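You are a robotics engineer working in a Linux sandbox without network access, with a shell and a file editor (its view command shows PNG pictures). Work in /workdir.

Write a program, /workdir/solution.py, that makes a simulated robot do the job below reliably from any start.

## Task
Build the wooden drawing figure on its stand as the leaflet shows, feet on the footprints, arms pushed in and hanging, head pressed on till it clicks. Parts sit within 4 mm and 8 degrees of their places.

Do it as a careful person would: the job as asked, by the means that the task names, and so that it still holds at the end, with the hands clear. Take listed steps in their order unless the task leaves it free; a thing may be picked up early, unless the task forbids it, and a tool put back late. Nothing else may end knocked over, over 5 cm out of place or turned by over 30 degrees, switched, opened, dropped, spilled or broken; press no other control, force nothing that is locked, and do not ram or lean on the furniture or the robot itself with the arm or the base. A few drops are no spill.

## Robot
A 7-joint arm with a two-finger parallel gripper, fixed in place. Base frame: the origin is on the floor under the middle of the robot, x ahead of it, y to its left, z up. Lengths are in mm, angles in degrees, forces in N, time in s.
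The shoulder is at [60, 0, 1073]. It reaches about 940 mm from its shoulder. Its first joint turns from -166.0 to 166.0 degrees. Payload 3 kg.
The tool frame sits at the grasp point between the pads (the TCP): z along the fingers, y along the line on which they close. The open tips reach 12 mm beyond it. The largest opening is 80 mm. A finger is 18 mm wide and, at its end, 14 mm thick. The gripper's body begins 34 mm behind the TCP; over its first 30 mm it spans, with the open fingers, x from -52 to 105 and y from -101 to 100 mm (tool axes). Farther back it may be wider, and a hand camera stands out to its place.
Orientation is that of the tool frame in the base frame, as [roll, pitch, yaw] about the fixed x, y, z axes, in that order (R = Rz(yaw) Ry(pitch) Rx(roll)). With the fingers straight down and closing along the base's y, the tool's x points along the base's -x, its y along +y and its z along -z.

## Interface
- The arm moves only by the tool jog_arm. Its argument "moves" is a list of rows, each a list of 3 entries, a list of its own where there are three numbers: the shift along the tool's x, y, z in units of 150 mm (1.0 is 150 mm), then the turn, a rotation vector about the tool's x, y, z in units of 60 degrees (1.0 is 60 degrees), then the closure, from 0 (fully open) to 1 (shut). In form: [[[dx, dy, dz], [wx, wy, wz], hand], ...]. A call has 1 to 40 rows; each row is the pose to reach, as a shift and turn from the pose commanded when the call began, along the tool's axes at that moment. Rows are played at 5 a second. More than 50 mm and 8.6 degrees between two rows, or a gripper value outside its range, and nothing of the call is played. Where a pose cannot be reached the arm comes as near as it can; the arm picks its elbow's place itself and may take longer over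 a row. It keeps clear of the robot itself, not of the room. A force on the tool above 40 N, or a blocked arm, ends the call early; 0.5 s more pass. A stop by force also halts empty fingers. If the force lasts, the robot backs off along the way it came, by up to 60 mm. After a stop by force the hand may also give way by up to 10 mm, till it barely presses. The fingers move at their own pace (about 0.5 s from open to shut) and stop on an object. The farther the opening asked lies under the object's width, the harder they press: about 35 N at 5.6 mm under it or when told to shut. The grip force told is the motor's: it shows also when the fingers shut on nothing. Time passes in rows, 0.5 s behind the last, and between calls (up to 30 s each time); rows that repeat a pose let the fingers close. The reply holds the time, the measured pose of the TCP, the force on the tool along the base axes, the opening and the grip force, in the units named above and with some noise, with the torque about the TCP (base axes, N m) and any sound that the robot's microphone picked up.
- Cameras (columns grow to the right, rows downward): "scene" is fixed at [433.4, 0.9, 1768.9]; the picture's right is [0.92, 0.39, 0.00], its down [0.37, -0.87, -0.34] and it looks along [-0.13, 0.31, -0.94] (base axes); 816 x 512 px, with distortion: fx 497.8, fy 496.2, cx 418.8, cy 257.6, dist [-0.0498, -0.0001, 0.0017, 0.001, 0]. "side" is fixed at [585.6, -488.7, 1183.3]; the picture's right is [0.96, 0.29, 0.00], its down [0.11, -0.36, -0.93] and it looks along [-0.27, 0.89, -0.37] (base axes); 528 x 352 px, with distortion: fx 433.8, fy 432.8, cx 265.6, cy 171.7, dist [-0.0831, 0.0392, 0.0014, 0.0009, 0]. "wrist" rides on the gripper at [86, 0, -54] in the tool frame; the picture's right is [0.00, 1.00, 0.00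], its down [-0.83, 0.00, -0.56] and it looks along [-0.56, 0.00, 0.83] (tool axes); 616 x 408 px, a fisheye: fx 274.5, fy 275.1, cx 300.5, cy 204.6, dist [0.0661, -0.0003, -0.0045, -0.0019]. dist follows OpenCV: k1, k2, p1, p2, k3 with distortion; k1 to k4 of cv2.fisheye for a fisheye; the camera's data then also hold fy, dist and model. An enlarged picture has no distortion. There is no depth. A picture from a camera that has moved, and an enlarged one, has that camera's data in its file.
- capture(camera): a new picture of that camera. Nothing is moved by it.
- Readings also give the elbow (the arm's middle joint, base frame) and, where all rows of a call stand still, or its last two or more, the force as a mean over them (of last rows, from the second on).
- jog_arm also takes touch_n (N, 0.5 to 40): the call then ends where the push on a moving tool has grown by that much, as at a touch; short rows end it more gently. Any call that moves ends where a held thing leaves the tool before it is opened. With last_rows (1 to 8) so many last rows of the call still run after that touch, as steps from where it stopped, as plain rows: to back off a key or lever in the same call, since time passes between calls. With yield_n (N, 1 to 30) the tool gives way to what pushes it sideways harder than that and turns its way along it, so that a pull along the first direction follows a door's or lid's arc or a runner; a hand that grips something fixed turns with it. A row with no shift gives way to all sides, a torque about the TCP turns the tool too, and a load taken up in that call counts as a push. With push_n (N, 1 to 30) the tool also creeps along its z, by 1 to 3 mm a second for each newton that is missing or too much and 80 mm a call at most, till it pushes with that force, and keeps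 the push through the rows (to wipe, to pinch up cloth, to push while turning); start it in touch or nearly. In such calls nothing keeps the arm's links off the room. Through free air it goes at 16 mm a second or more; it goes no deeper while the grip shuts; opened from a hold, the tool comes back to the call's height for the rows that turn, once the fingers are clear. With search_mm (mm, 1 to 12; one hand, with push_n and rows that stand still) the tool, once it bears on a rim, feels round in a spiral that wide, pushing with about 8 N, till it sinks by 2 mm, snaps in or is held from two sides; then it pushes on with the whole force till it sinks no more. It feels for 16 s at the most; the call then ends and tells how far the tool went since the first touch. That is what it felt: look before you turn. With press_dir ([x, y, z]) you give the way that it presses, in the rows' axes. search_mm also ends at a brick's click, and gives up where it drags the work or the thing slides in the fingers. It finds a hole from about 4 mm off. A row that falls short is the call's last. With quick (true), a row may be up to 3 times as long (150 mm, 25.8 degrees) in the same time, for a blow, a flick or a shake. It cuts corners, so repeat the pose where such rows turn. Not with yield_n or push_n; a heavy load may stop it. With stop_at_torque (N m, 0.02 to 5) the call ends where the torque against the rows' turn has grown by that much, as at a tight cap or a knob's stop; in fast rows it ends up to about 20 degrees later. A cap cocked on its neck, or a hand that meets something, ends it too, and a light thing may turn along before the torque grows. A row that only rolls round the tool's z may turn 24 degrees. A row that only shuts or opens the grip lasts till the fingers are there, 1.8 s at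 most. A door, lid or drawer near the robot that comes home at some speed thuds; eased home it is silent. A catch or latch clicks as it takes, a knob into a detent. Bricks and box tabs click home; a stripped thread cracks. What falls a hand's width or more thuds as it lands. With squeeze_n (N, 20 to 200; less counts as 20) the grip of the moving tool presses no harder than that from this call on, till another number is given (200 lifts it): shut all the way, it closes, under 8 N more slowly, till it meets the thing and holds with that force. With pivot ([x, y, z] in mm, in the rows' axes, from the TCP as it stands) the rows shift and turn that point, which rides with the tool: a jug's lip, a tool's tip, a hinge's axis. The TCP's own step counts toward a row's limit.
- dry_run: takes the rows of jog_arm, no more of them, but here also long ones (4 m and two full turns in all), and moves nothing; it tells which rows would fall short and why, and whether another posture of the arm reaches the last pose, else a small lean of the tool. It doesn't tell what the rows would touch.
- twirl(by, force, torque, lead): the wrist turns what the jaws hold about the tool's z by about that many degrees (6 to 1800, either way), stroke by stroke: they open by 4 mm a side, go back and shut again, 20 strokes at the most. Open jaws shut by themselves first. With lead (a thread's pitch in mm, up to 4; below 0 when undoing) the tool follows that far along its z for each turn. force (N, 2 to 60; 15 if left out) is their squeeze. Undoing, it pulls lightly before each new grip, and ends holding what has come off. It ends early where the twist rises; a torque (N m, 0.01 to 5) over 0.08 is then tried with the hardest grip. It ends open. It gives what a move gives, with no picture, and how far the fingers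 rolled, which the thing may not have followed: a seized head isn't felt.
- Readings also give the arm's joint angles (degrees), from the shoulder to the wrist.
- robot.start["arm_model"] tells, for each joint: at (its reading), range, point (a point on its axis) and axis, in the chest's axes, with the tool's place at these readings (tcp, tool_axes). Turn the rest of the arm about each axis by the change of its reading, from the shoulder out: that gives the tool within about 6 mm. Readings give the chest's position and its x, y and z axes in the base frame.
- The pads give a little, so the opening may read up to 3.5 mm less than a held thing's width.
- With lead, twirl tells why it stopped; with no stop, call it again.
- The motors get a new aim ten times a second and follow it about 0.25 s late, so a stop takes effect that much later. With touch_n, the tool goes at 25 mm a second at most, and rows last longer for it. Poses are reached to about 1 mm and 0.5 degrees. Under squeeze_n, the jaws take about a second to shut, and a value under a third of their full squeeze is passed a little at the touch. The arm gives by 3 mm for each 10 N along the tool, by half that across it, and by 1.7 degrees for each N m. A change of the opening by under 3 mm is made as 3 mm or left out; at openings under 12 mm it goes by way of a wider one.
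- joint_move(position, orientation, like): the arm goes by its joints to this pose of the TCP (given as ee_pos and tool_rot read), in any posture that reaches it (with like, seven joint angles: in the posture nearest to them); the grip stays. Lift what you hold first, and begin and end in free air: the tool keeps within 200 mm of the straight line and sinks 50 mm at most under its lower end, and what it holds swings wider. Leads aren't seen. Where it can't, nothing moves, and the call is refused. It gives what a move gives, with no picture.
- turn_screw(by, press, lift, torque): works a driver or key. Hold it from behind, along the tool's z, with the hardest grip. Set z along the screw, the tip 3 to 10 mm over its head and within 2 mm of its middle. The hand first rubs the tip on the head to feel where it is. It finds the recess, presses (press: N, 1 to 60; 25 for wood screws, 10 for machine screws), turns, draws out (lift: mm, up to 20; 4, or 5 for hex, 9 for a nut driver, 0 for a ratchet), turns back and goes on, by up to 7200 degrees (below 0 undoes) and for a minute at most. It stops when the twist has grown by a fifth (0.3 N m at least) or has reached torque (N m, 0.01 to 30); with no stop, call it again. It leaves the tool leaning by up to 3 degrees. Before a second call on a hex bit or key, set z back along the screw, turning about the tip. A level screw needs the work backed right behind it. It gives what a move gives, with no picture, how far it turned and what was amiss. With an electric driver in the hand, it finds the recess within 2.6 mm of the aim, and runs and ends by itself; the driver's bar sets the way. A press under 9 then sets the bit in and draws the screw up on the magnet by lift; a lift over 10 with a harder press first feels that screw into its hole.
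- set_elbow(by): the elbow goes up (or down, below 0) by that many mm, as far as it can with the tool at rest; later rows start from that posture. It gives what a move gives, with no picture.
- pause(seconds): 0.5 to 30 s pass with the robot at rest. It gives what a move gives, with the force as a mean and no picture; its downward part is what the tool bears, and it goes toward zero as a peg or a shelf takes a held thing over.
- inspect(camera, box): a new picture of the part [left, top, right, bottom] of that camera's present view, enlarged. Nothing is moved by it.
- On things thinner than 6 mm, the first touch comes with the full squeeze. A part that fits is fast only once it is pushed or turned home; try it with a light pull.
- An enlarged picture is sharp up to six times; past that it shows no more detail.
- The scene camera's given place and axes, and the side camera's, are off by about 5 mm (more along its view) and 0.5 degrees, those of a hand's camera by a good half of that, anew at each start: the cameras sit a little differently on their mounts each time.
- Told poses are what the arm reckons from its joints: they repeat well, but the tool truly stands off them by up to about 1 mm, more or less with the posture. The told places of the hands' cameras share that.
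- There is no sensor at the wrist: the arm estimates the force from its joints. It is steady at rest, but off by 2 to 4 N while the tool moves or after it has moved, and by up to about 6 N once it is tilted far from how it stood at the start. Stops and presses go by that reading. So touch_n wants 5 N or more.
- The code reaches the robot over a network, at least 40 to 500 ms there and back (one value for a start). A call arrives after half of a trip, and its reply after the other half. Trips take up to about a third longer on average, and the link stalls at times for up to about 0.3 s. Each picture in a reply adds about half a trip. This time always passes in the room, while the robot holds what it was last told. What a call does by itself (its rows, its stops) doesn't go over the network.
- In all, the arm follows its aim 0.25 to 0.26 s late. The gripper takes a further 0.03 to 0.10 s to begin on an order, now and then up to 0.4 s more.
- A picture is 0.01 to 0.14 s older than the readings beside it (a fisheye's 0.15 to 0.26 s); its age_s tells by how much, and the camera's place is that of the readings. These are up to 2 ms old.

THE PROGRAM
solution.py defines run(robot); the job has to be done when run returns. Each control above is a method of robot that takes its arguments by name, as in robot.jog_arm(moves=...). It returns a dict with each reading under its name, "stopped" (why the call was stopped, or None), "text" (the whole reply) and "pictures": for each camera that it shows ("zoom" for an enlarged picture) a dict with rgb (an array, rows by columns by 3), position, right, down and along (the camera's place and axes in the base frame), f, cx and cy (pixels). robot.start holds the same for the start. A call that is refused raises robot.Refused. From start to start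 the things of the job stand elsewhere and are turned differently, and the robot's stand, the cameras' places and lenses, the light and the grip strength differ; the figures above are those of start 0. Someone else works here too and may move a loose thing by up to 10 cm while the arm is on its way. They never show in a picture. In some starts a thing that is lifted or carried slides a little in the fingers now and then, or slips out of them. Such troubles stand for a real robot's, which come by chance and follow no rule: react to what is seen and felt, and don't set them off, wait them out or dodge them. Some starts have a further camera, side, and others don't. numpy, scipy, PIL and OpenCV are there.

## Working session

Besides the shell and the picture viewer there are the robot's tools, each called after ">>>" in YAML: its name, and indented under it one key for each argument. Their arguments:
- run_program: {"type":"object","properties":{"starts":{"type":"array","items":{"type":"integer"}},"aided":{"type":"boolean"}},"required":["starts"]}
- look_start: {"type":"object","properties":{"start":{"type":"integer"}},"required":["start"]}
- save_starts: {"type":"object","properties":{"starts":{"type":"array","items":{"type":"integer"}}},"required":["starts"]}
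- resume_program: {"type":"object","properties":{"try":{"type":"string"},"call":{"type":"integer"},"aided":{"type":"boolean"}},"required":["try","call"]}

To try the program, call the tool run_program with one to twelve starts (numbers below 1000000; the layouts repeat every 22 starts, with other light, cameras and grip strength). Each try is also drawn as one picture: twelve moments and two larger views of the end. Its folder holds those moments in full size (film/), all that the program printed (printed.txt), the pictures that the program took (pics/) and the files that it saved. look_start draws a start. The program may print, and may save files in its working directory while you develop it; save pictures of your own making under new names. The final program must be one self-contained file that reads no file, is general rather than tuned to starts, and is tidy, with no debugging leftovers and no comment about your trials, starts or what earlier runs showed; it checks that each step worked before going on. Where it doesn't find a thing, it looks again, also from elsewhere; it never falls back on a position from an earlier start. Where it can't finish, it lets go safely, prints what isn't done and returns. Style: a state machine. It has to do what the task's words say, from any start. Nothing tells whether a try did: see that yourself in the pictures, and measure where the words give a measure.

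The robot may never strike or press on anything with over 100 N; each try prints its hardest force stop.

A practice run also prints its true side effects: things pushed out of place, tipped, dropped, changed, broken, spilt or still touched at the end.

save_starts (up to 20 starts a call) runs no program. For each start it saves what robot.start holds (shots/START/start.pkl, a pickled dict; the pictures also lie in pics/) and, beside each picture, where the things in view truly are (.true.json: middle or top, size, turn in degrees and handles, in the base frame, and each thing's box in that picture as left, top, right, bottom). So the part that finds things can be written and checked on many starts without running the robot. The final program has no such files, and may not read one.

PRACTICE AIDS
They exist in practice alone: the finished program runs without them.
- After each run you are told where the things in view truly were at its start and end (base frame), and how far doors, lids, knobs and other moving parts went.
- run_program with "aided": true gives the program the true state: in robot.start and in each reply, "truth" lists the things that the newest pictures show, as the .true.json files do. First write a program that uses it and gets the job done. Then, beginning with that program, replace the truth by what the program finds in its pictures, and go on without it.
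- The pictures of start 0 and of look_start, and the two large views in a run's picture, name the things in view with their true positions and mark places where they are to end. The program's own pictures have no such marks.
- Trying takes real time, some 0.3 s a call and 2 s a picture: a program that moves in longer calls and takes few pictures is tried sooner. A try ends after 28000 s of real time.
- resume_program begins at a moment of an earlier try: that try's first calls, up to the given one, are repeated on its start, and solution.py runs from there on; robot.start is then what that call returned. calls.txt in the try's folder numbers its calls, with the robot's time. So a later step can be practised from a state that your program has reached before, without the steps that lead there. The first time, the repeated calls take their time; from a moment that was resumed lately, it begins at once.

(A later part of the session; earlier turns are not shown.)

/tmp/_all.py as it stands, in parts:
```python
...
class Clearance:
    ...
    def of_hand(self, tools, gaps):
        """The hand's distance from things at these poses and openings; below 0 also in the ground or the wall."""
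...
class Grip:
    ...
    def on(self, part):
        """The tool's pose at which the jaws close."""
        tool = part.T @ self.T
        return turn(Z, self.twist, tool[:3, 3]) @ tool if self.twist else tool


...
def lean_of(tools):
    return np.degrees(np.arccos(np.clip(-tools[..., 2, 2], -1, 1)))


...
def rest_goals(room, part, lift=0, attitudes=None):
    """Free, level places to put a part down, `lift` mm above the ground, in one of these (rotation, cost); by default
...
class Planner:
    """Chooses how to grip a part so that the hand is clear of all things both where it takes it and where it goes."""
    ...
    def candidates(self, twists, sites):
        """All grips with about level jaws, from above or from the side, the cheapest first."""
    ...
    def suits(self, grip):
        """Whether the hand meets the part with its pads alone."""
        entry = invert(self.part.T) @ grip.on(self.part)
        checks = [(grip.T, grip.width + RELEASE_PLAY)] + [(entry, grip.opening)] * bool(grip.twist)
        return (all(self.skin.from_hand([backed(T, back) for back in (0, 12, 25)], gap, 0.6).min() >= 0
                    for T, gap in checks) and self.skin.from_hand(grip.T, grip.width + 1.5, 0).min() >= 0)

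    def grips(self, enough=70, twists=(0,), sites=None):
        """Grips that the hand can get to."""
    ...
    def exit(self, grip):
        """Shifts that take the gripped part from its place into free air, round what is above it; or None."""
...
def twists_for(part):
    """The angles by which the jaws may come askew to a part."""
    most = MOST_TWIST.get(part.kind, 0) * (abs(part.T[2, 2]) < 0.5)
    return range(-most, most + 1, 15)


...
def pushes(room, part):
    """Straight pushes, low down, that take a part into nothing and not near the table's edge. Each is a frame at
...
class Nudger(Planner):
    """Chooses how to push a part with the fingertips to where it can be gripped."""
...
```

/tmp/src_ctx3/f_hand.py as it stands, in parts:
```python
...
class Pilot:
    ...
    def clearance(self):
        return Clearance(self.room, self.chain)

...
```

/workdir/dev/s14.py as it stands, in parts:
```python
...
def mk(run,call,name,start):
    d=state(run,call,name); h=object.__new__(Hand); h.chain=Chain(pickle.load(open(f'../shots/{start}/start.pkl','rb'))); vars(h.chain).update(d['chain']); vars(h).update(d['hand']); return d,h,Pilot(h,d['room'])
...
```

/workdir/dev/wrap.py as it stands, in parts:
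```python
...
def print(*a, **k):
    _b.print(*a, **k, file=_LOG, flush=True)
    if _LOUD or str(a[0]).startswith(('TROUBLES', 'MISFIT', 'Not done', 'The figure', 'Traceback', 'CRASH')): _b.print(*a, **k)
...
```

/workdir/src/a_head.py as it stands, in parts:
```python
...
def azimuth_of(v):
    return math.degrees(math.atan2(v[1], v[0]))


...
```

```bash
cd /workdir; grep -v "drift\|sights\|leanfit" runs/062_start64/log.txt | awk '/PLAN.*waist/{p=1} /^\[6[3-9][0-9]\|/{p=0} p' | grep -v "built .*\(leg\|thigh\)" | cut -c1-180 | head -48; ls runs/062_start64/*waist*; grep -v "drift\|sights\|leanfit" runs/062_start61/log.txt | awk '/^\[572\|/{p=1} /^\[66[0-9]\|/{p=0} p' | grep -v "built " | cut -c1-180 | head -24
```

```text
  PLAN waist ball tilt 28 cost 0.56 | z 12.0 open 34/50 tw 0 | pick lean 38 | place lean 10 from 1 cam up spin 180 | exit [ 0.  0. 50.]
[459|647s|570] approach
    loose waist ball  n1 sup 1.00/38 d [-0.6 -0.1 -0. ] [-0.  -0.   0.3]
    loose waist ball  n2 sup 1.00/291 d [-0.5  0.7 -2.6] [-0.1 -0.1 -1.1]
[472|670s|583] reach_in
[475|675s|585] take
[477|678s|587] carry
[481|691s|600] check_hold
    held  waist ball  sup 0.85/252 d [ 1.2 -0.3 -0.8] [-0.3 -3.6  1.3] gap 32.1
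[484|693s|603] align
    built hip block       n1 sup 1.00/188 vs drawn [-0.3  0.2 -0.1] [-0.  -0.1  0.3]
    held  waist ball  sup 0.98/253 d [-0.2 -0.2  2. ] [ -0.2 -25.1  -1.1] gap 32.1
    built hip block       n3 sup 1.00/585 vs drawn [-0.   0.3 -0.3] [-0.  -0.1  0.3]
[499|706s|620] set_on
    hover err [-0.48, -0.2, 0.0] hop [0. 0. 0.]
    press 7 -> h 37.1 F [-0.3, -1.2, 0.7] gap 32.1
    held  waist ball  sup 1.00/189 d [ 1.  0. -1.] [ 0.2 -3.2  0.2] gap 32.1
    hover err [-0.33, 0.35, 0.0] hop [-1.6  1.3  0. ]
    press 7 -> h 30.7 F [-1.3, -1.1, 1.0] gap 32.1
    press 14 -> h 30.3 F [-1.5, -0.6, 0.0] gap 32.1
[511|722s|639] release
[514|727s|641] check
    built hip block       n4 sup 0.85/179 vs drawn [ 0.4 -0.   0.6] [-0.  -0.   0.1]
    built waist ball      n4 sup 0.01/102 vs drawn [-0.7  1.  -0.2] [-0. -0.  0.]
  TROUBLE check: the waist ball is not to be seen in its place
[528|743s|655] recover
[529|745s|656] find_figure
[543|763s|667] check
    built hip block       n4 sup 0.80/173 vs drawn [0.3 0.2 0.6] [-0.1 -0.   0.3]
    built waist ball      n4 sup 0.06/104 vs drawn [-2.7 -1.6 -0.6] [ 0. -0.  0.]
[554|776s|681] choose
[554|776s|681] survey
    parts [('arm', [627, 252, 757], 87)] strays 2300
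[575|802s|703] choose
[575|802s|703] search
[575|802s|703] survey
    parts [('arm', [627, 252, 757], 87)] strays 2297
[601|837s|728] choose
[601|837s|728] search
[601|837s|728] check
    built hip block       n4 sup 0.79/174 vs drawn [0.4 0.3 0.7] [-0.1 -0.   0.4]
    built waist ball      n4 sup 0.08/95 vs drawn [-2.9 -2.4  0.6] [ 0. -0.  0.]
  TROUBLE check: the waist ball is not to be seen in its place
[612|852s|739] recover
[613|854s|740] find_figure
[624|867s|750] check
    built hip block       n4 sup 0.84/179 vs drawn [0.4 0.1 0.7] [-0.1 -0.   0. ]
    built waist ball      n4 sup 0.00/102 vs drawn [0.2 0.3 0.6] [-0. -0.  0.]
runs/062_start64/f0469_loose_waist_ball.jpg
runs/062_start64/f0472_loose_waist_ball.jpg
runs/062_start64/f0483_held_waist_ball.jpg
runs/062_start64/f0498_held_waist_ball.jpg
runs/062_start64/f0507_held_waist_ball.jpg
runs/062_start64/f0528_built_waist_ball.jpg
runs/062_start64/f0554_built_waist_ball.jpg
runs/062_start64/f0612_built_waist_ball.jpg
runs/062_start64/f0637_built_waist_ball.jpg
[572|803s|746] recover
[573|804s|747] find_figure
[587|821s|760] check
[600|833s|773] choose
[600|833s|773] survey
    parts [('arm', [552, -187, 757], 90), ('arm', [675, -236, 751], 89), ('head', [596, 73, 754], 82)] strays 0
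[622|860s|793] choose
  TROUBLE choose: the head cannot be gripped where it is
[622|860s|793] recover
[623|863s|795] choose
[623|863s|795] survey
    parts [('arm', [552, -187, 757], 90), ('head', [596, 73, 754], 83)] strays 482
[649|894s|822] choose
  TROUBLE choose: the head cannot be gripped where it is
[649|894s|822] recover
[650|898s|824] choose
[650|898s|824] survey
    parts [('head', [596, 73, 754], 83), ('arm', [552, -188, 758], 90)] strays 304
[676|928s|848] choose
  TROUBLE choose: the head cannot be gripped where it is
[676|928s|849] recover
[677|932s|850] choose
[677|932s|850] survey
    parts [('arm', [552, -188, 757], 90), ('head', [596, 73, 754], 82)] strays 699
```

```bash
cd /workdir/runs/062_start64; python -c "
import cv2,numpy as np
r=lambda f:cv2.resize(cv2.imread(f),None,fx=.75,fy=.75,interpolation=cv2.INTER_AREA)
a=np.hstack([r('f0469_loose_waist_ball.jpg'),r('f0472_loose_waist_ball.jpg')[:,-390:],r('f0483_held_waist_ball.jpg'),r('f0498_held_waist_ball.jpg')]); b=r('f0528_built_waist_ball.jpg'); b=np.hstack([r('f0507_held_waist_ball.jpg'),b[:,-1170:]])
cv2.imwrite('/tmp/v.png',np.vstack([a,b]))"; grep "waist ball'" log.txt | head -4 | cut -c1-250; grep -n '"waist ball": \[Site' -A1 ../../src/a_head.py; grep -n '"head": \[Site' -A2 ../../src/a_head.py
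```

```text
    parts [('lower leg', [218, 673, 799], 0), ('thigh', [312, 759, 791], 0), ('waist ball', [136, 832, 755], 17), ('lower leg', [70, 761, 799], 0), ('thigh', [259, 517, 753], 87)] strays 0
    parts [('thigh', [260, 517, 753], 87), ('lower leg', [218, 674, 798], 0), ('thigh', [312, 760, 791], 0), ('lower leg', [70, 761, 798], 0), ('waist ball', [136, 832, 754], 17)] strays 0
    parts [('thigh', [312, 760, 791], 0), ('lower leg', [70, 761, 798], 0), ('waist ball', [136, 832, 757], 28)] strays 429
234:    "waist ball": [Site(9, 34), *[Site(9, 34.5, 1.5, skew=a) for a in (-30, 30)], Site(9, 18, 3, (0,), 90)],
235-    "chest block": [Site(44, 37, 0, (0, 180)), Site(32, 37, 0.5, (0, 180)), Site(44, 62, 0.6, (90, 270)),
237:    "head": [Site(33, 31), Site(26.3, 54, 4, skew=90)],
238-    "arm": [Site(-30, 17, 0.3), Site(-44, 16), Site(-55, 14.5), Site(-66, 13.5), Site(-76, 13.5, 0.15),
239-            Site(-88, 12.5, 0.5), Site(-100, 11, 1.2), Site(-118, 8, 3, (90, 270)), Site(-15, 16, 3)],
```

View /tmp/v.png

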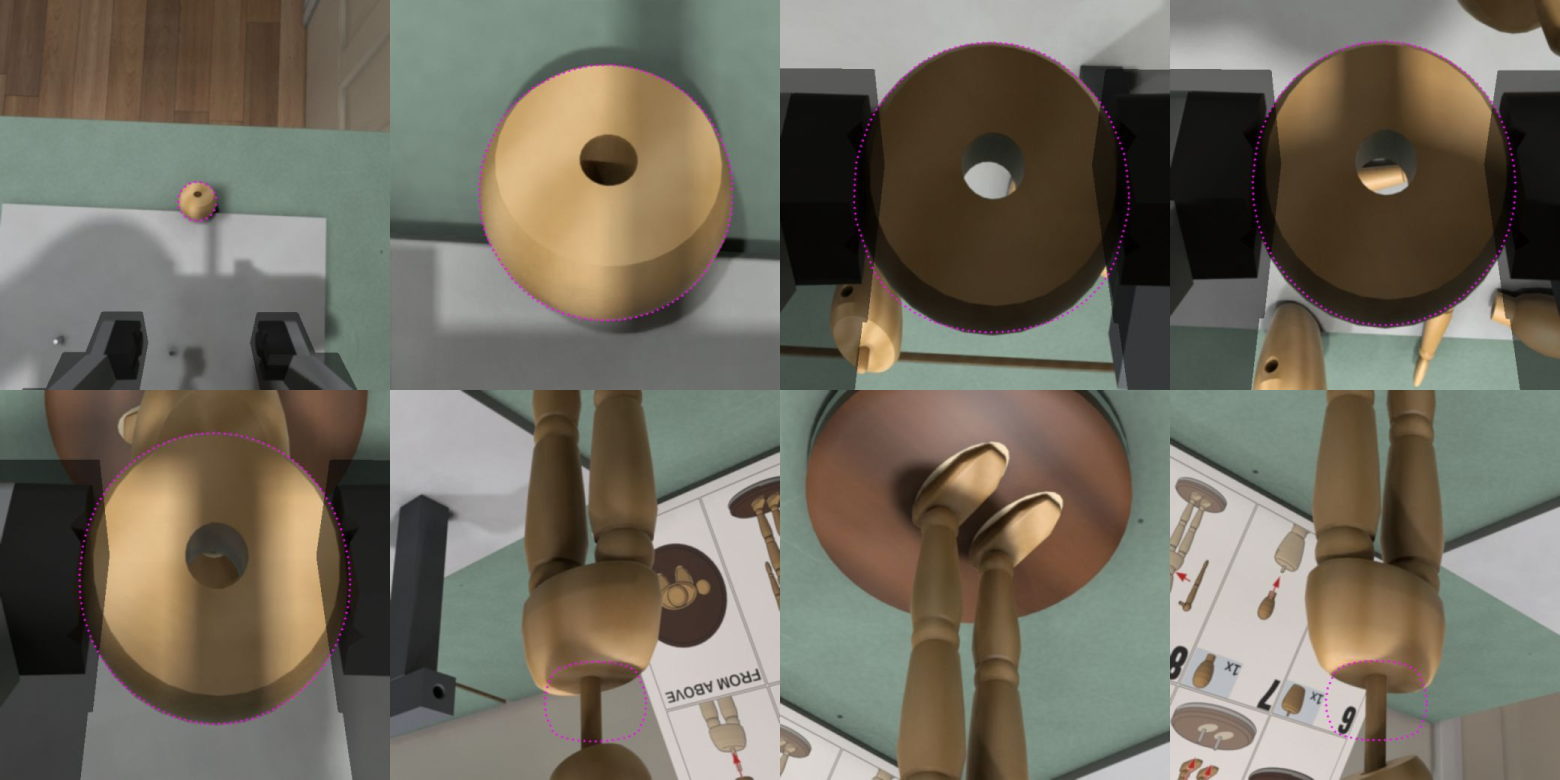

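```bash
cd /workdir/dev; cat > s76.py <<'E'
from s14 import *
import time
d,h,P=mk('062_start61',649,'choose',17); room=d['room']; room.slack=2
part=[p for p in room.loose if p.kind=='head'][0]; S=room.stand.T[:3,3]
print('head',(part.middle-S).round(),'axis',part.T[:3,2].round(2),'stand',S.round(),'hanger',(room.hanger.T[:3,3]-S).round(),'leaflet',(room.leaflet.T[:3,3]-S).round(),[(b.T[:3,3]-S).round() for b in room.boards])
print('gap to stand',np.linalg.norm((part.skin-S)[:,:2],axis=1).min()-72, 'clutter',len(room.clutter), np.sort(np.linalg.norm(room.clutter-part.middle,axis=1))[:3])
pl=Planner(room,h.chain,part)
for tw in ((0,),twists_for(part)):
    c=pl.candidates(tw,None); tools=np.array([g.on(part) for g in c]); gaps=np.array([g.opening for g in c])
    sp=pl.clearance.of_hand(tools,gaps); ok=np.flatnonzero(sp>=0); su=[i for i in ok if pl.suits(c[i])]
    print(len(c),'clear',len(ok),'suit',len(su),'best space',np.sort(sp)[-5:].round(1),'widths',Counter(g.width for g in c))
    g=pl.grips(25,tw); print('grips',len(g),[(x.width,x.twist,round(float(lean_of(x.on(part))))) for x in g[:6]], 'exits',[pl.exit(x) is not None for x in g[:10]])
print('rest goals',len(rest_goals(room,part)))
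N=Nudger(room,h.chain,part); opts=list(pushes(room,part)); print('pushes',len(opts),[(round(azimuth_of(t[:3,0])),l) for t,l,T in opts][:40])
E
python s76.py
```

```text
head [ 64. -61.  -7.] axis [0.95 0.29 0.12] stand [532. 133. 761.] hanger [  89. -245.  -13.] leaflet [206.  64. -22.] [array([  14., -267.,  -13.]), array([ 21., 371., -14.])]
gap to stand -0.8319917297551171 clutter 0 []
0 clear 0 suit 0 best space [] widths Counter()
grips 0 [] exits []
0 clear 0 suit 0 best space [] widths Counter()
grips 0 [] exits []
rest goals 60
pushes 68 [(30, 15), (45, 20), (180, 15), (-150, 50), (-150, 20), (-150, 45), (-135, 20), (-120, 20), (-120, 45), (-120, 70), (-120, 20), (-105, 20), (-105, 45), (-105, 60), (-105, 20), (-105, 45), (-105, 70), (-90, 20), (-90, 65), (-90, 20), (-90, 45), (-90, 20), (-90, 45), (-90, 60), (-75, 20), (-75, 30), (-75, 15), (-75, 20), (-75, 45), (-75, 70), (-75, 20), (-75, 45), (-75, 55), (-60, 35), (-60, 20), (-60, 25), (-60, 20), (-60, 80), (-60, 75), (-60, 20)]
```

```bash
cd /workdir; ls src dev | head -150; wc -l src/*.py; cat dev/build.sh; cat dev/s76.py
```

```text
dev:
base.py
build.sh
c1.py
e1.py
e10.py
e11.py
e12.py
e13.py
e14.py
e15.py
e16.py
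e2.py
e3.py
e4.py
e5.py
e6.py
e7.py
e8.py
e9.py
ed.py
g1.py
g2.py
g3.py
g4.py
g5.py
g6.py
g7.py
geo.py
kin.py
lib.py
mc.py
mc2.py
mcd.py
mce.py
mcv.py
model0.py
mont.py
p1.py
p2.py
p3.py
p4.py
p5.py
p6.py
p7.py
p8.py
s1.py
s10.py
s11.py
s12.py
s13.py
s14.py
s15.py
s16.py
s17.py
s18.py
s19.py
s2.py
s20.py
s21.py
s22.py
s23.py
s24.py
s25.py
s26.py
s27.py
s28.py
s29.py
s3.py
s30.py
s31.py
s32.py
s33.py
s34.py
s35.py
s36.py
s37.py
s38.py
s39.py
s4.py
s40.py
s41.py
s42.py
s5.py
s50.py
s51.py
s52.py
s53.py
s54.py
s55.py
s56.py
s57.py
s58.py
s59.py
s6.py
s60.py
s61.py
s62.py
s63.py
s64.py
s7.py
s70.py
s71.py
s72.py
s73.py
s74.py
s75.py
s76.py
s8.py
s9.py
t1.py
t10.py
t11.py
t12.py
t13.py
t14.py
t15.py
t2.py
t3.py
t4.py
t5.py
t6.py
t7.py
t8.py
t9.py
wrap.py
xp.py
xq.py

src:
a_head.py
b_chain.py
c_vision.py
d_find.py
e_room.py
e_tell.py
f_hand.py
g_plan.py
h_job.py
   301 src/a_head.py
    71 src/b_chain.py
   253 src/c_vision.py
   264 src/d_find.py
   191 src/e_room.py
   107 src/e_tell.py
   244 src/f_hand.py
   457 src/g_plan.py
   615 src/h_job.py
  2503 total
#!/bin/bash
# build.sh final | dev [extra python] | resume RUNDIR CALL STATE [extra python]
cd /workdir
cat src/[a-y]_*.py > solution.py
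[ "$1" = final ] && exit
cat dev/wrap.py >> solution.py
if [ "$1" = resume ]; then
  f=$(ls runs/$2*/s$(printf %04d $3)_$4.xz runs/$2*/*/s$(printf %04d $3)_$4.xz 2>/dev/null | head -1)
  echo "_RESUME = ($3, '$(base64 -w0 $f)')" >> solution.py; echo "$5" >> solution.py
else echo "$2" >> solution.py; fi
python -c "import ast;ast.parse(open('solution.py').read())"
from s14 import *
import time
d,h,P=mk('062_start61',649,'choose',17); room=d['room']; room.slack=2
part=[p for p in room.loose if p.kind=='head'][0]; S=room.stand.T[:3,3]
print('head',(part.middle-S).round(),'axis',part.T[:3,2].round(2),'stand',S.round(),'hanger',(room.hanger.T[:3,3]-S).round(),'leaflet',(room.leaflet.T[:3,3]-S).round(),[(b.T[:3,3]-S).round() for b in room.boards])
print('gap to stand',np.linalg.norm((part.skin-S)[:,:2],axis=1).min()-72, 'clutter',len(room.clutter), np.sort(np.linalg.norm(room.clutter-part.middle,axis=1))[:3])
pl=Planner(room,h.chain,part)
for tw in ((0,),twists_for(part)):
    c=pl.candidates(tw,None); tools=np.array([g.on(part) for g in c]); gaps=np.array([g.opening for g in c])
    sp=pl.clearance.of_hand(tools,gaps); ok=np.flatnonzero(sp>=0); su=[i for i in ok if pl.suits(c[i])]
    print(len(c),'clear',len(ok),'suit',len(su),'best space',np.sort(sp)[-5:].round(1),'widths',Counter(g.width for g in c))
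    g=pl.grips(25,tw); print('grips',len(g),[(x.width,x.twist,round(float(lean_of(x.on(part))))) for x in g[:6]], 'exits',[pl.exit(x) is not None for x in g[:10]])
print('rest goals',len(rest_goals(room,part)))
N=Nudger(room,h.chain,part); opts=list(pushes(room,part)); print('pushes',len(opts),[(round(azimuth_of(t[:3,0])),l) for t,l,T in opts][:40])
```

```bash
cd /workdir; cat src/g_plan.py
```

```text
# ---------------------------------------------------------------------------------------------------- planning

@dataclass(eq=False)
class Grip:
    """A way to take a part: the tool's pose in the part's frame, the width held, the opening and the arm's posture.

    With a `twist` the jaws come askew and turn a lying part square as they close. With `overhead` the hand comes
    down from above rather than along its fingers. With `by_peg` the jaws hide what tells an arm's pose.
    """
    T: np.ndarray
    width: float
    opening: float
    cost: float = 0
    twist: float = 0
    by_peg: bool = False
    overhead: bool = False
    q: np.ndarray = None

    def on(self, part):
        """The tool's pose at which the jaws close."""
        tool = part.T @ self.T
        return turn(Z, self.twist, tool[:3, 3]) @ tool if self.twist else tool


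@dataclass(eq=False)
class Goal:
    """Where a part is to go: into a slot, turned by `spin` about its peg, or (with no slot) to rest at T.

    `watched` are groups of points that the hand camera should have in sight there.
    """
    T: np.ndarray
    cost: float = 0
    slot: Slot = None
    spin: float = 0
    standoff: float = 50
    watched: tuple = ()

    @property
    def out(self):
        return self.T[:3, :3] @ self.slot.axis if self.slot else Z


@dataclass(eq=False)
class Plan:
    """How a part gets to its goal: the grip, the shifts that lift it out, and the arm's posture at the goal."""
    part: Thing
    grip: Grip
    goal: Goal
    q: np.ndarray
    cost: float
    exit: list = ()

    @property
    def awkward(self):
        """Whether an arm would have to go in raised high, or out of the camera's sight."""
        return self.part.kind == "arm" and self.cost > AWKWARD_COST


def lean_of(tools):
    return np.degrees(np.arccos(np.clip(-tools[..., 2, 2], -1, 1)))


def approach(tools, overhead):
    """The poses that lead to a grip, from the grip outwards."""
    near = [backed(tools, back) for back in (0, 20, LAST_LOOK)]
    return near + [moved(near[-1], Z * far) if overhead else backed(near[-1], far) for far in (25, 50, 75, 100)]


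def blindness(grips, goal):
    """For each grip, the cost of what the hand camera would not see of the goal's watched points."""
    tools, gap = goal.T @ np.array([grip.T for grip in grips]), np.mean([grip.width for grip in grips])
    shares = np.reshape([share_in_sight(tools, points, gap) for points in goal.watched], (-1, len(grips)))
    return 4 * ramp(shares, 0.8, 0.3).sum(0)


def slot_goals(room, slot):
    """The ways in which a part can go into a slot. An arm is best let go when it nearly hangs."""
    seat = room.seat(slot)
    if slot.kind == "arm":
        spins = np.outer((0, 10, 17, 25, 35, 45, 60, 75, 90), (1, -1)).ravel()[1:]
        watched = apply(seat, np.vstack(SHAPES["arm"].pieces[:2])[::13]), some(room.built["chest block"].skin, 40)
        return [Goal(seat @ turn(slot.axis, spin), abs(spin) / 40, slot, spin, 70, watched) for spin in spins]
    spins = range(0, 360, 15 if slot.kind in ROUND else 360 if slot.kind == "lower leg" else 180)
    top = max([part.corners[:, 2].max() for part in room.built.values()] + [seat[2, 3] + slot.travel])
    return [Goal(seat @ turn(slot.axis, spin), 0, slot, spin, top - seat[2, 3] + 35) for spin in spins]


def rest_goals(room, part, lift=0, attitudes=None):
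    """Free, level places to put a part down, `lift` mm above the ground, in one of these (rotation, cost); by default
    best standing, else the way it lay."""
    spots = np.column_stack([grid(*[np.arange(-600, 601, 25)] * 2) + room.stand.T[:2, 3], np.zeros(49 ** 2)])
    spots[:, 2] = room.ground(spots)
    reach = part.shape.radius if part.kind == "arm" else 40
    level = np.ptp(room.ground(spots[:, None] + lathe((0, reach))[::5]), axis=1) < 1
    handy = np.abs(np.linalg.norm(spots[:, :2], axis=1) - 550) < 150
    safe = (room.table.depth(spots) > 80) & (room.table.smooth_round(spots) > 0.6 * reach)
    spots = spots[level & handy & safe & (room.headroom(spots + 200 * Z) > 190)]
    space = cKDTree(room.obstacles(part)[:, :2]).query(spots[:, :2])[0]
    merit = np.minimum(space, 140) - 0.1 * np.linalg.norm(spots - part.middle, axis=1)
    merit[space < reach + 15] = -np.inf
    attitudes = attitudes or [(part.T[:3, :3], 3)] + [(np.eye(3), 0)] * (part.kind not in ("head", "arm"))
    goals = []
    while len(goals) < 12 * max(5, 3 * len(attitudes)) and np.isfinite(merit).any():
        spot = spots[merit.argmax()]
        for R, cost in attitudes:
            T = pose(R=R)
            T = moved(T, -np.r_[apply(T, part.shape.middle)[:2], apply(T, part.shape.corners)[:, 2].min()])
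            goals += [Goal(moved(H @ T, spot + lift * Z), cost + (140 - merit.max()) / 50) for H in headings(0, 30)]
        merit[np.linalg.norm(spots - spot, axis=1) < 90] = -np.inf
    return goals


class Planner:
    """Chooses how to grip a part so that the hand is clear of all things both where it takes it and where it goes."""

    def __init__(self, room, chain, part, slack=0.0):
        self.room, self.chain, self.part = room, chain, part
        self.clearance, self.skin = Clearance(room, chain, part, room.slack + slack), Cloud(part.shape.skin)

    def price(self, ways, comfort):
        """The cost and the posture for candidates whose hand passes these (tool poses, gaps); the first is the end."""
        space = np.full(len(ways[0][0]), 99.0)
        for tools, gaps in ways:
            rows = space >= 0
            space[rows] = np.minimum(space[rows], self.clearance.of_hand(tools[rows], gaps[rows]))
        cost, postures = np.full(len(space), np.inf), np.zeros((len(space), 7))
        rows = np.flatnonzero(space >= 0)
        if len(rows):
            q, strain = self.chain.postures(ways[0][0][rows], lambda q: 9 * ramp(self.clearance.of_links(q), 25, 0))
            for tools, _ in ways[::2]:
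                passed, reached = self.chain.solve(tools[rows], q, ease=False, steps=10)
                roomy = np.minimum(passed - self.chain.low, self.chain.high - passed).min(1) > 7
                strain[~reached | ~roomy | (self.clearance.of_links(passed) < 5)] = np.inf
            cost[rows], postures[rows] = 0.3 * strain + ramp(space[rows], comfort, 0) ** 2, q
        for failed in self.room.shunned:
            cost += ramp(np.linalg.norm((ways[0][0] - failed)[:, :3] * [60, 60, 60, 1], axis=(1, 2)), 50, 10)
        return cost, postures

    def candidates(self, twists, sites):
        """All grips with about level jaws, from above or from the side, the cheapest first."""
        part, grips = self.part, []
        leans, depths = np.arange(-130, 131, 10), (3, 5.5, 8)
        tips = np.array([turn(Y, lean) @ pose(R=axes(-Z, X)) @ shift(z=-depth) for lean in leans for depth in depths])
        shallow = np.tile([0.05, 0, 0.25], len(leans))
        end_on = 0.5 * ramp(np.abs(np.repeat(leans, len(depths)) + 58), 35, 15)
        for site in sites or GRIP_SITES[part.kind]:
            hand = np.vstack(hand_pieces(site.width + 9))
            for spin in site.spins or azimuth_of(part.T[2, :3]) + np.arange(0, 360, 15):
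                poses = shift(site.aside, 0, site.height) @ turn(Z, spin) @ turn(X, site.skew) @ tips
                tools = part.T @ poses
                roll, lean = np.abs(tools[:, 2, 1]), lean_of(tools)
                costs = site.cost + shallow + end_on + (lean / 60) ** 2 + 2 * roll
                rows = np.flatnonzero((roll < 0.4) & (lean < 95))
                rows = rows[self.room.headroom(apply(tools[rows], hand)).min(1) >= 0]
                for twist in twists:
                    span = round((site.width + 22 * abs(heading(twist)[1])) / heading(twist)[0])
                    grips += [Grip(poses[i], site.width, span + play, costs[i] + cost + abs(twist) / 30, twist,
                                   site.aside > 0) for i in rows for play, cost in ((16, 0), (9, 0.5))]
        return sorted(grips, key=lambda grip: grip.cost)

    def suits(self, grip):
        """Whether the hand meets the part with its pads alone."""
        entry = invert(self.part.T) @ grip.on(self.part)
        checks = [(grip.T, grip.width + RELEASE_PLAY)] + [(entry, grip.opening)] * bool(grip.twist)
        return (all(self.skin.from_hand([backed(T, back) for back in (0, 12, 25)], gap, 0.6).min() >= 0
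                    for T, gap in checks) and self.skin.from_hand(grip.T, grip.width + 1.5, 0).min() >= 0)

    def grips(self, enough=70, twists=(0,), sites=None):
        """Grips that the hand can get to."""
        candidates, found = self.candidates(twists, sites), []
        for first in range(0, len(candidates), 150):
            batch = np.array(candidates[first:first + 150])
            tools, gaps = np.array([g.on(self.part) for g in batch]), np.array([g.opening for g in batch])
            rows = np.flatnonzero(self.clearance.of_hand(tools, gaps) >= 0)
            rows = rows[np.array([self.suits(grip) for grip in batch[rows]], bool)]
            for overhead in (False, True):
                costs, postures = self.price([(way, gaps[rows]) for way in approach(tools[rows], overhead)], 14)
                found += [replace(grip, cost=grip.cost + cost, overhead=overhead, q=q)
                          for grip, cost, q in zip(batch[rows], costs, postures) if np.isfinite(cost)]
                rows = rows[np.isinf(costs)]
            if len(found) >= enough:
                break
        return found

    def placings(self, grips, goals, enough=25):
        """Plans that take the part with one of the grips to one of the goals, the cheapest first."""
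        pairs = [(grip, goal) for grip in grips for goal in goals]
        if not pairs:
            return []
        tools = np.array([goal.T @ grip.T for grip, goal in pairs])
        costs = np.array([grip.cost + goal.cost for grip, goal in pairs]) + (lean_of(tools) / 70) ** 2
        costs += np.transpose([blindness(grips, goal) for goal in goals]).ravel()
        order = [i for i in np.argsort(costs) if lean_of(tools[i]) < 100]
        plans = []
        for first in range(0, len(order), 100):
            rows = order[first:first + 100]
            ends, widths = tools[rows], np.array([pairs[i][0].width for i in rows])
            lifts = np.array([pose(pairs[i][1].out * pairs[i][1].standoff) - np.eye(4) for i in rows])
            ways = [(backed(ends, back), widths + RELEASE_PLAY) for back in (0, 20, 45, 60, BACK_OFF)]
            ways += [(ends + lifts * share, widths) for share in (0.12, 0.3, 0.6, 1)]
            plans += [Plan(self.part, *pairs[i], q, costs[i] + cost)
                      for i, cost, q in zip(rows, *self.price(ways, 5)) if np.isfinite(cost)]
            if len(plans) >= enough:
                break
        return sorted(plans, key=lambda plan: plan.cost)

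    def exit(self, grip):
        """Shifts that take the gripped part from its place into free air, round what is above it; or None."""
        start, hold, shape = grip.on(self.part), invert(grip.T), self.part.shape
        turning = [turn(Z, grip.twist * share, start[:3, 3]) @ self.part.T for share in np.linspace(0, 1, 6)]
        space = self.clearance.of_load(turning, shape)
        least = min(2, space[0] - 1)
        asides = [0 * X] + [heading(azimuth) * far for far in (40, 90) for azimuth in range(0, 360, 45)]
        for rise, aside in product((20, 4), asides) if space.min() >= least else ():
            corners = [0 * Z, rise * Z, rise * Z + aside]
            way = np.concatenate([line(moved(start, a), moved(start, b)) for a, b in zip(corners, corners[1:])])
            tools = np.concatenate([way, [moved(way[-1], Z * z) for z in range(30, 181, 10)]])
            hand, load = self.clearance.of_hand(tools, grip.width), self.clearance.of_load(tools @ hold, shape)
            if hand.min() >= 0 and load.min() >= least:
                tight = np.flatnonzero(np.minimum(hand, load)[len(way):] < TRANSIT_MARGIN)
                shifts = corners[1:] * bool(aside.any()) + [corners[-1] + Z * (40 + 10 * max(tight, default=-1))]
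                poses = [moved(start, by) for by in shifts]
                if self.chain.solve(poses, [grip.q] * len(poses), ease=False, steps=15)[1].all():
                    return shifts
        return None

    def carry(self, grips, goals):
        """The cheapest plan that lifts the part and takes it to one of the goals; or None."""
        while plans := self.placings(grips, goals):
            for plan in plans:
                if plan.grip in grips:
                    plan.exit = self.exit(plan.grip)
                    if plan.exit:
                        return plan
                    grips = [grip for grip in grips if grip is not plan.grip]
        return None


def plan_step(room, chain, slots, look_ahead=True):
    """The plan for the next of these slots; of a pair, the one that also leaves a good way for the other part."""
    parts = [part for part in room.loose if part.kind == slots[0].kind]
    options = []
    for part in parts:
        planner = Planner(room, chain, part)
        grips = planner.grips()
        options += [plan for plan in (planner.carry(grips, slot_goals(room, slot)) for slot in slots) if plan]

    def rank(plan):
        cost = plan.cost + 20 * plan.awkward
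        if look_ahead and len(slots) > 1 and len(parts) > 1:
            second = plan_step(room.after(plan), chain, [slot for slot in slots if slot is not plan.goal.slot], False)
            cost += min(second.cost, 12) if second else 12
        return cost

    return min(options, key=rank, default=None)


def twists_for(part):
    """The angles by which the jaws may come askew to a part."""
    most = MOST_TWIST.get(part.kind, 0) * (abs(part.T[2, 2]) < 0.5)
    return range(-most, most + 1, 15)


def turn_overs(room, planner):
    """Plans that take an arm by its peg and lay it on either side, its hand touching down first."""
    grips, plans = planner.grips(sites=ARM_PEG_SITES), []
    for side in (1, -1):
        attitudes = [(axes((peg_rise, side, rise), X).T, 8 * (peg_rise + 0.2) + 20 * rise)
                     for peg_rise in (-0.2, 0.05, 0.35) for rise in (0.1, 0.17, 0.24, 0.32)]
        plans.append(planner.carry(grips, rest_goals(room, planner.part, 0, attitudes)))
    yield from sorted(filter(None, plans), key=lambda plan: plan.cost)


def removals(room, planner):
    """Plans that take a part by its body and put it down in one attitude after another."""
    grips, goals = planner.grips(25, twists_for(planner.part)), rest_goals(room, planner.part)
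    while plan := planner.carry(grips, goals):
        yield plan
        goals = [goal for goal in goals if np.trace(goal.T[:3, :3].T @ plan.goal.T[:3, :3]) < 1.5]


def detours(room, chain, kind):
    """Plans that put a part of this kind, or else one that is in its way, down elsewhere."""
    wanted = [part for part in room.loose if part.kind == kind]
    distances = {part: min(np.linalg.norm(part.middle - other.middle) for other in wanted) for part in room.loose}
    for part in sorted((part for part in room.loose if distances[part] < 140), key=distances.get):
        planner = Planner(room, chain, part)
        ways = [removals, turn_overs] if part.kind == kind == "arm" else [removals]
        for way in ways[::-1] if part.T[2, 0] > 0.3 else ways:
            yield from way(room, planner)


def plan_detour(room, chain, slots, fallback):
    """The first detour after which one of the slots is easily filled; else the fallback, or the first detour after
    which one can be filled at all; or None."""
    for plan in detours(room, chain, slots[0].kind):
        step = plan_step(room.after(plan), chain, slots, False)
        if step and not step.awkward:
            return plan
        fallback = fallback or step and plan
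    return fallback


def sliding(part, touch):
    """The poses that a part takes, every 5 mm, as a fingertip goes on from a touch; till it slips off."""
    shape, T, ahead = part.shape, part.T, touch[:3, 0]
    spread = apply(T, shape.inside)[:, :2].var(0).sum()
    for far in range(5, max(NUDGE_LENGTHS) + 1, 5):
        x, y, z = apply(invert(touch) @ T, shape.skin).T
        x[(np.abs(y) > 7) | (z > 12)] = np.inf
        met = x < x.min() + 1
        inward = -T[:3, :3] @ shape.normals[met].sum(0) * [1, 1, 0]
        if x.min() > far or inward @ ahead <= 0.7 * np.linalg.norm(inward):
            return
        centre, force = apply(T, shape.inside.mean(0)), unit(inward) + 0.4 * ahead
        lever = apply(T, shape.skin[met].mean(0)) - centre
        spin = np.cross(lever, force)[2] / spread
        amount = (far - x.min()) * (ahead @ inward) / ((force + spin * np.cross(Z, lever)) @ inward)
        T = moved(turn(Z, math.degrees(amount * spin), centre) @ T, amount * force)
        yield T


def pushes(room, part):
    """Straight pushes, low down, that take a part into nothing and not near the table's edge. Each is a frame at
    the first touch, with x ahead, the length pushed and the part's pose after it."""
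    shape, skin = part.shape, part.skin[part.skin[:, 2] < part.skin[:, 2].min() + 25]
    rims = [board.skin[board.skin[:, 2] < board.T[2, 3] - 4] for board in room.boards]
    things = np.vstack([room.obstacles(part), *rims])
    things = things[np.linalg.norm(things - part.middle, axis=1) < shape.radius + max(NUDGE_LENGTHS)]

    def safety(T):
        near = apply(invert(T), things)
        near = near[np.all((near > shape.low - 2) & (near < shape.high + 2), 1)]
        inland = room.table.depth(apply(T, [shape.middle]))
        return np.array([shape.distance(near)[0].min(initial=2), inland.min(initial=70)])

    least = safety(part.T) - 2
    for frame in headings(0, 15):
        ahead, across, _ = (skin @ frame[:3, :3]).T
        for lane in np.linspace(across.min(), across.max(), int(np.ptp(across) / 14) + 2):
            first = np.argmin(ahead + 1e3 * (np.abs(across - lane) > 7))
            touch = frame @ shift(ahead[first], lane, skin[first, 2])
            poses = list(takewhile(lambda T: np.all(safety(T) >= least), sliding(part, touch)))
            for length in {min(length, 5 * len(poses)) for length in NUDGE_LENGTHS if len(poses) > 2}:
                yield touch, length, poses[length // 5 - 1]


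class Nudger(Planner):
    """Chooses how to push a part with the fingertips to where it can be gripped."""

    def __init__(self, room, chain, part):
        super().__init__(room, chain, part)
        self.samples = self.candidates(twists_for(part), None)[:800]

    def wrist_room(self, tools):
        """A rough measure of the room and the reach that the wrist has to spare at these poses."""
        flange, along = backed(tools, WRIST_BACK)[:, :3, 3], tools[:, :3, 2]
        inward = self.chain.point[1] - flange
        aside = inward - along * np.sum(inward * along, 1, keepdims=True)
        wrist = flange + WRIST_ASIDE * aside / np.linalg.norm(aside, axis=1, keepdims=True)
        inward = self.chain.point[1] - wrist
        balls = ((flange, 60), (wrist, 85), (wrist + inward / 6, 95), (wrist + inward / 3, 95))
        space = [self.clearance.tree.query(centre, distance_upper_bound=150)[0] - radius for centre, radius in balls]
        return np.min([WRIST_REACH - np.linalg.norm(inward, axis=1), *space], 0) / 3

    def ease(self, T):
        """About how much room the best grips would have, with the part at this pose."""
        tools = T @ invert(self.part.T) @ np.array([grip.on(self.part) for grip in self.samples])
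        space, gaps = self.wrist_room(tools).clip(-15, 15), np.array([grip.opening for grip in self.samples])
        rows = space > -15
        space[rows] = np.minimum(space[rows], self.clearance.of_hand(tools[rows], gaps[rows]))
        return np.sort(space)[-12:].mean()

    def course(self, touch, length, gap, options):
        """For each option, the tool's poses at a push's start, at the touched point, half way and at the end. An
        option is the hand's yaw, lean and roll, and how far short of the touch and how high its fingertip starts.
        Of the open hand, the lower finger pushes."""
        *_, roll, run_up, lift = options.T
        attitudes = Rotation.from_euler("ZYX", options[:, :3] + 180 * Y, degrees=True).as_matrix()
        fingers = np.sign(roll) * (gap / 2 + 7) * (gap > NUDGE_GAP)
        tools = np.array([pose(touch[:3, 3], R) @ shift(0, -y, -FINGER_REACH) for R, y in zip(attitudes, fingers)])
        course = [moved(tools, np.outer(far, touch[:3, 0])) for far in (-run_up, 0, length / 2 - 4, length - 8)]
        above = np.min([self.room.headroom(apply(way, np.vstack(hand_pieces(gap)))) for way in course], (0, 2))
        return [moved(way, np.outer(lift - above, Z)) for way in course]

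    def margins(self, course, gap):
        """The least of the robot's room on each course, its gap to the part at first, and how fully it meets it."""
        (start, met, half, end), to_part = course, invert(self.part.T)
        margin = np.min([self.wrist_room(start), self.wrist_room(end), self.skin.from_hand(to_part @ start, gap, 1.3),
                         -2 - self.skin.from_hand(to_part @ met, gap, 0)], 0)
        for tools in (start, half, end, backed(start, 25), backed(start, 70)):
            rows = margin > -8
            margin[rows] = np.minimum(margin[rows], self.clearance.of_hand(tools[rows], gap))
        return margin

    def push(self, touch, length, goal, gap):
        """A plan for this push, from options that are narrowed down to those with the widest margins; or None."""
        low, high = np.array([[-270, -60, -35, 10, -GROUND_GRACE], [270, 60, 35, 24, 6]])
        chance = np.random.default_rng(0)
        options = chance.uniform(low, high, (400, 5))
        for spread, least in ((0.07, -8), (0.035, -5), (0.02, -2), (0, 0)):
            course = self.course(touch, length, gap, options)
            margin = self.margins(course, gap)
            if margin.max() < least:
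                return None
            best = np.argsort(-margin)[:20]
            nearby = np.repeat(options[best], 7, 0) + spread * (high - low) * chance.normal(size=(7 * len(best), 5))
            options = np.vstack([options[best], nearby.clip(low, high)])
        starts, *passed = (way[best[margin[best] >= 0]] for way in course)
        ways = [(tools, np.full(len(starts), gap)) for tools in approach(starts, False) + passed]
        costs, postures = self.price(ways, 10)
        if costs.min() > 2.5:
            return None
        best = costs.argmin()
        grip = Grip(invert(self.part.T) @ starts[best], 0, gap, q=postures[best])
        return Plan(self.part, grip, goal, grip.q, goal.cost, [(passed[-1] - starts)[best, :3, 3]])

    def frees(self, plan):
        """Whether the part can be lifted from where a plan leaves it."""
        room = self.room.after(plan)
        planner = Planner(room, self.chain, room.loose[-1])
        return any(planner.exit(grip) for grip in planner.grips(10, twists_for(self.part))[:10])

    def plan(self):
        """The best push that frees the part, else the one that brings it nearest to that; or None."""
        if not self.samples:
            return None
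        options = [(touch, length, Goal(T, length / 40 - self.ease(T)))
                   for touch, length, T in pushes(self.room, self.part)]
        options.sort(key=lambda option: option[2].cost)
        feasible = filter(None, (self.push(*option, gap) for option, gap in product(options, (NUDGE_GAP, 80))))
        fallback = None
        for plan in islice(feasible, 6):
            if self.frees(plan):
                return plan
            fallback = fallback or plan
        return fallback


def plan_last_resort(room, chain, kind, nudge_first):
    """A nudge for a part of this kind or any detour, in the hope of a better grip afterwards; or None."""
    nudges = filter(None, (Nudger(room, chain, part).plan() for part in room.loose if part.kind == kind))
    first, second = (nudges, detours(room, chain, kind))[::1 if nudge_first else -1]
    return next(first, None) or next(second, None)


def plan_touch_up(room, chain, slot):
    """A plan that takes a built part where it sits and sets it right; or None. An arm serves to turn the chest."""
    arms = [arm for arm in STEPS[-1] if arm.name in room.built and slot.name in arm.carriers]
    for handle in arms + [slot]:
        planner = Planner(room, chain, room.built[handle.name])
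        plans = planner.placings(planner.grips(120), [Goal(room.seat(handle), slot=handle, standoff=0)])
        if plans:
            return plans[0]
    return None
```

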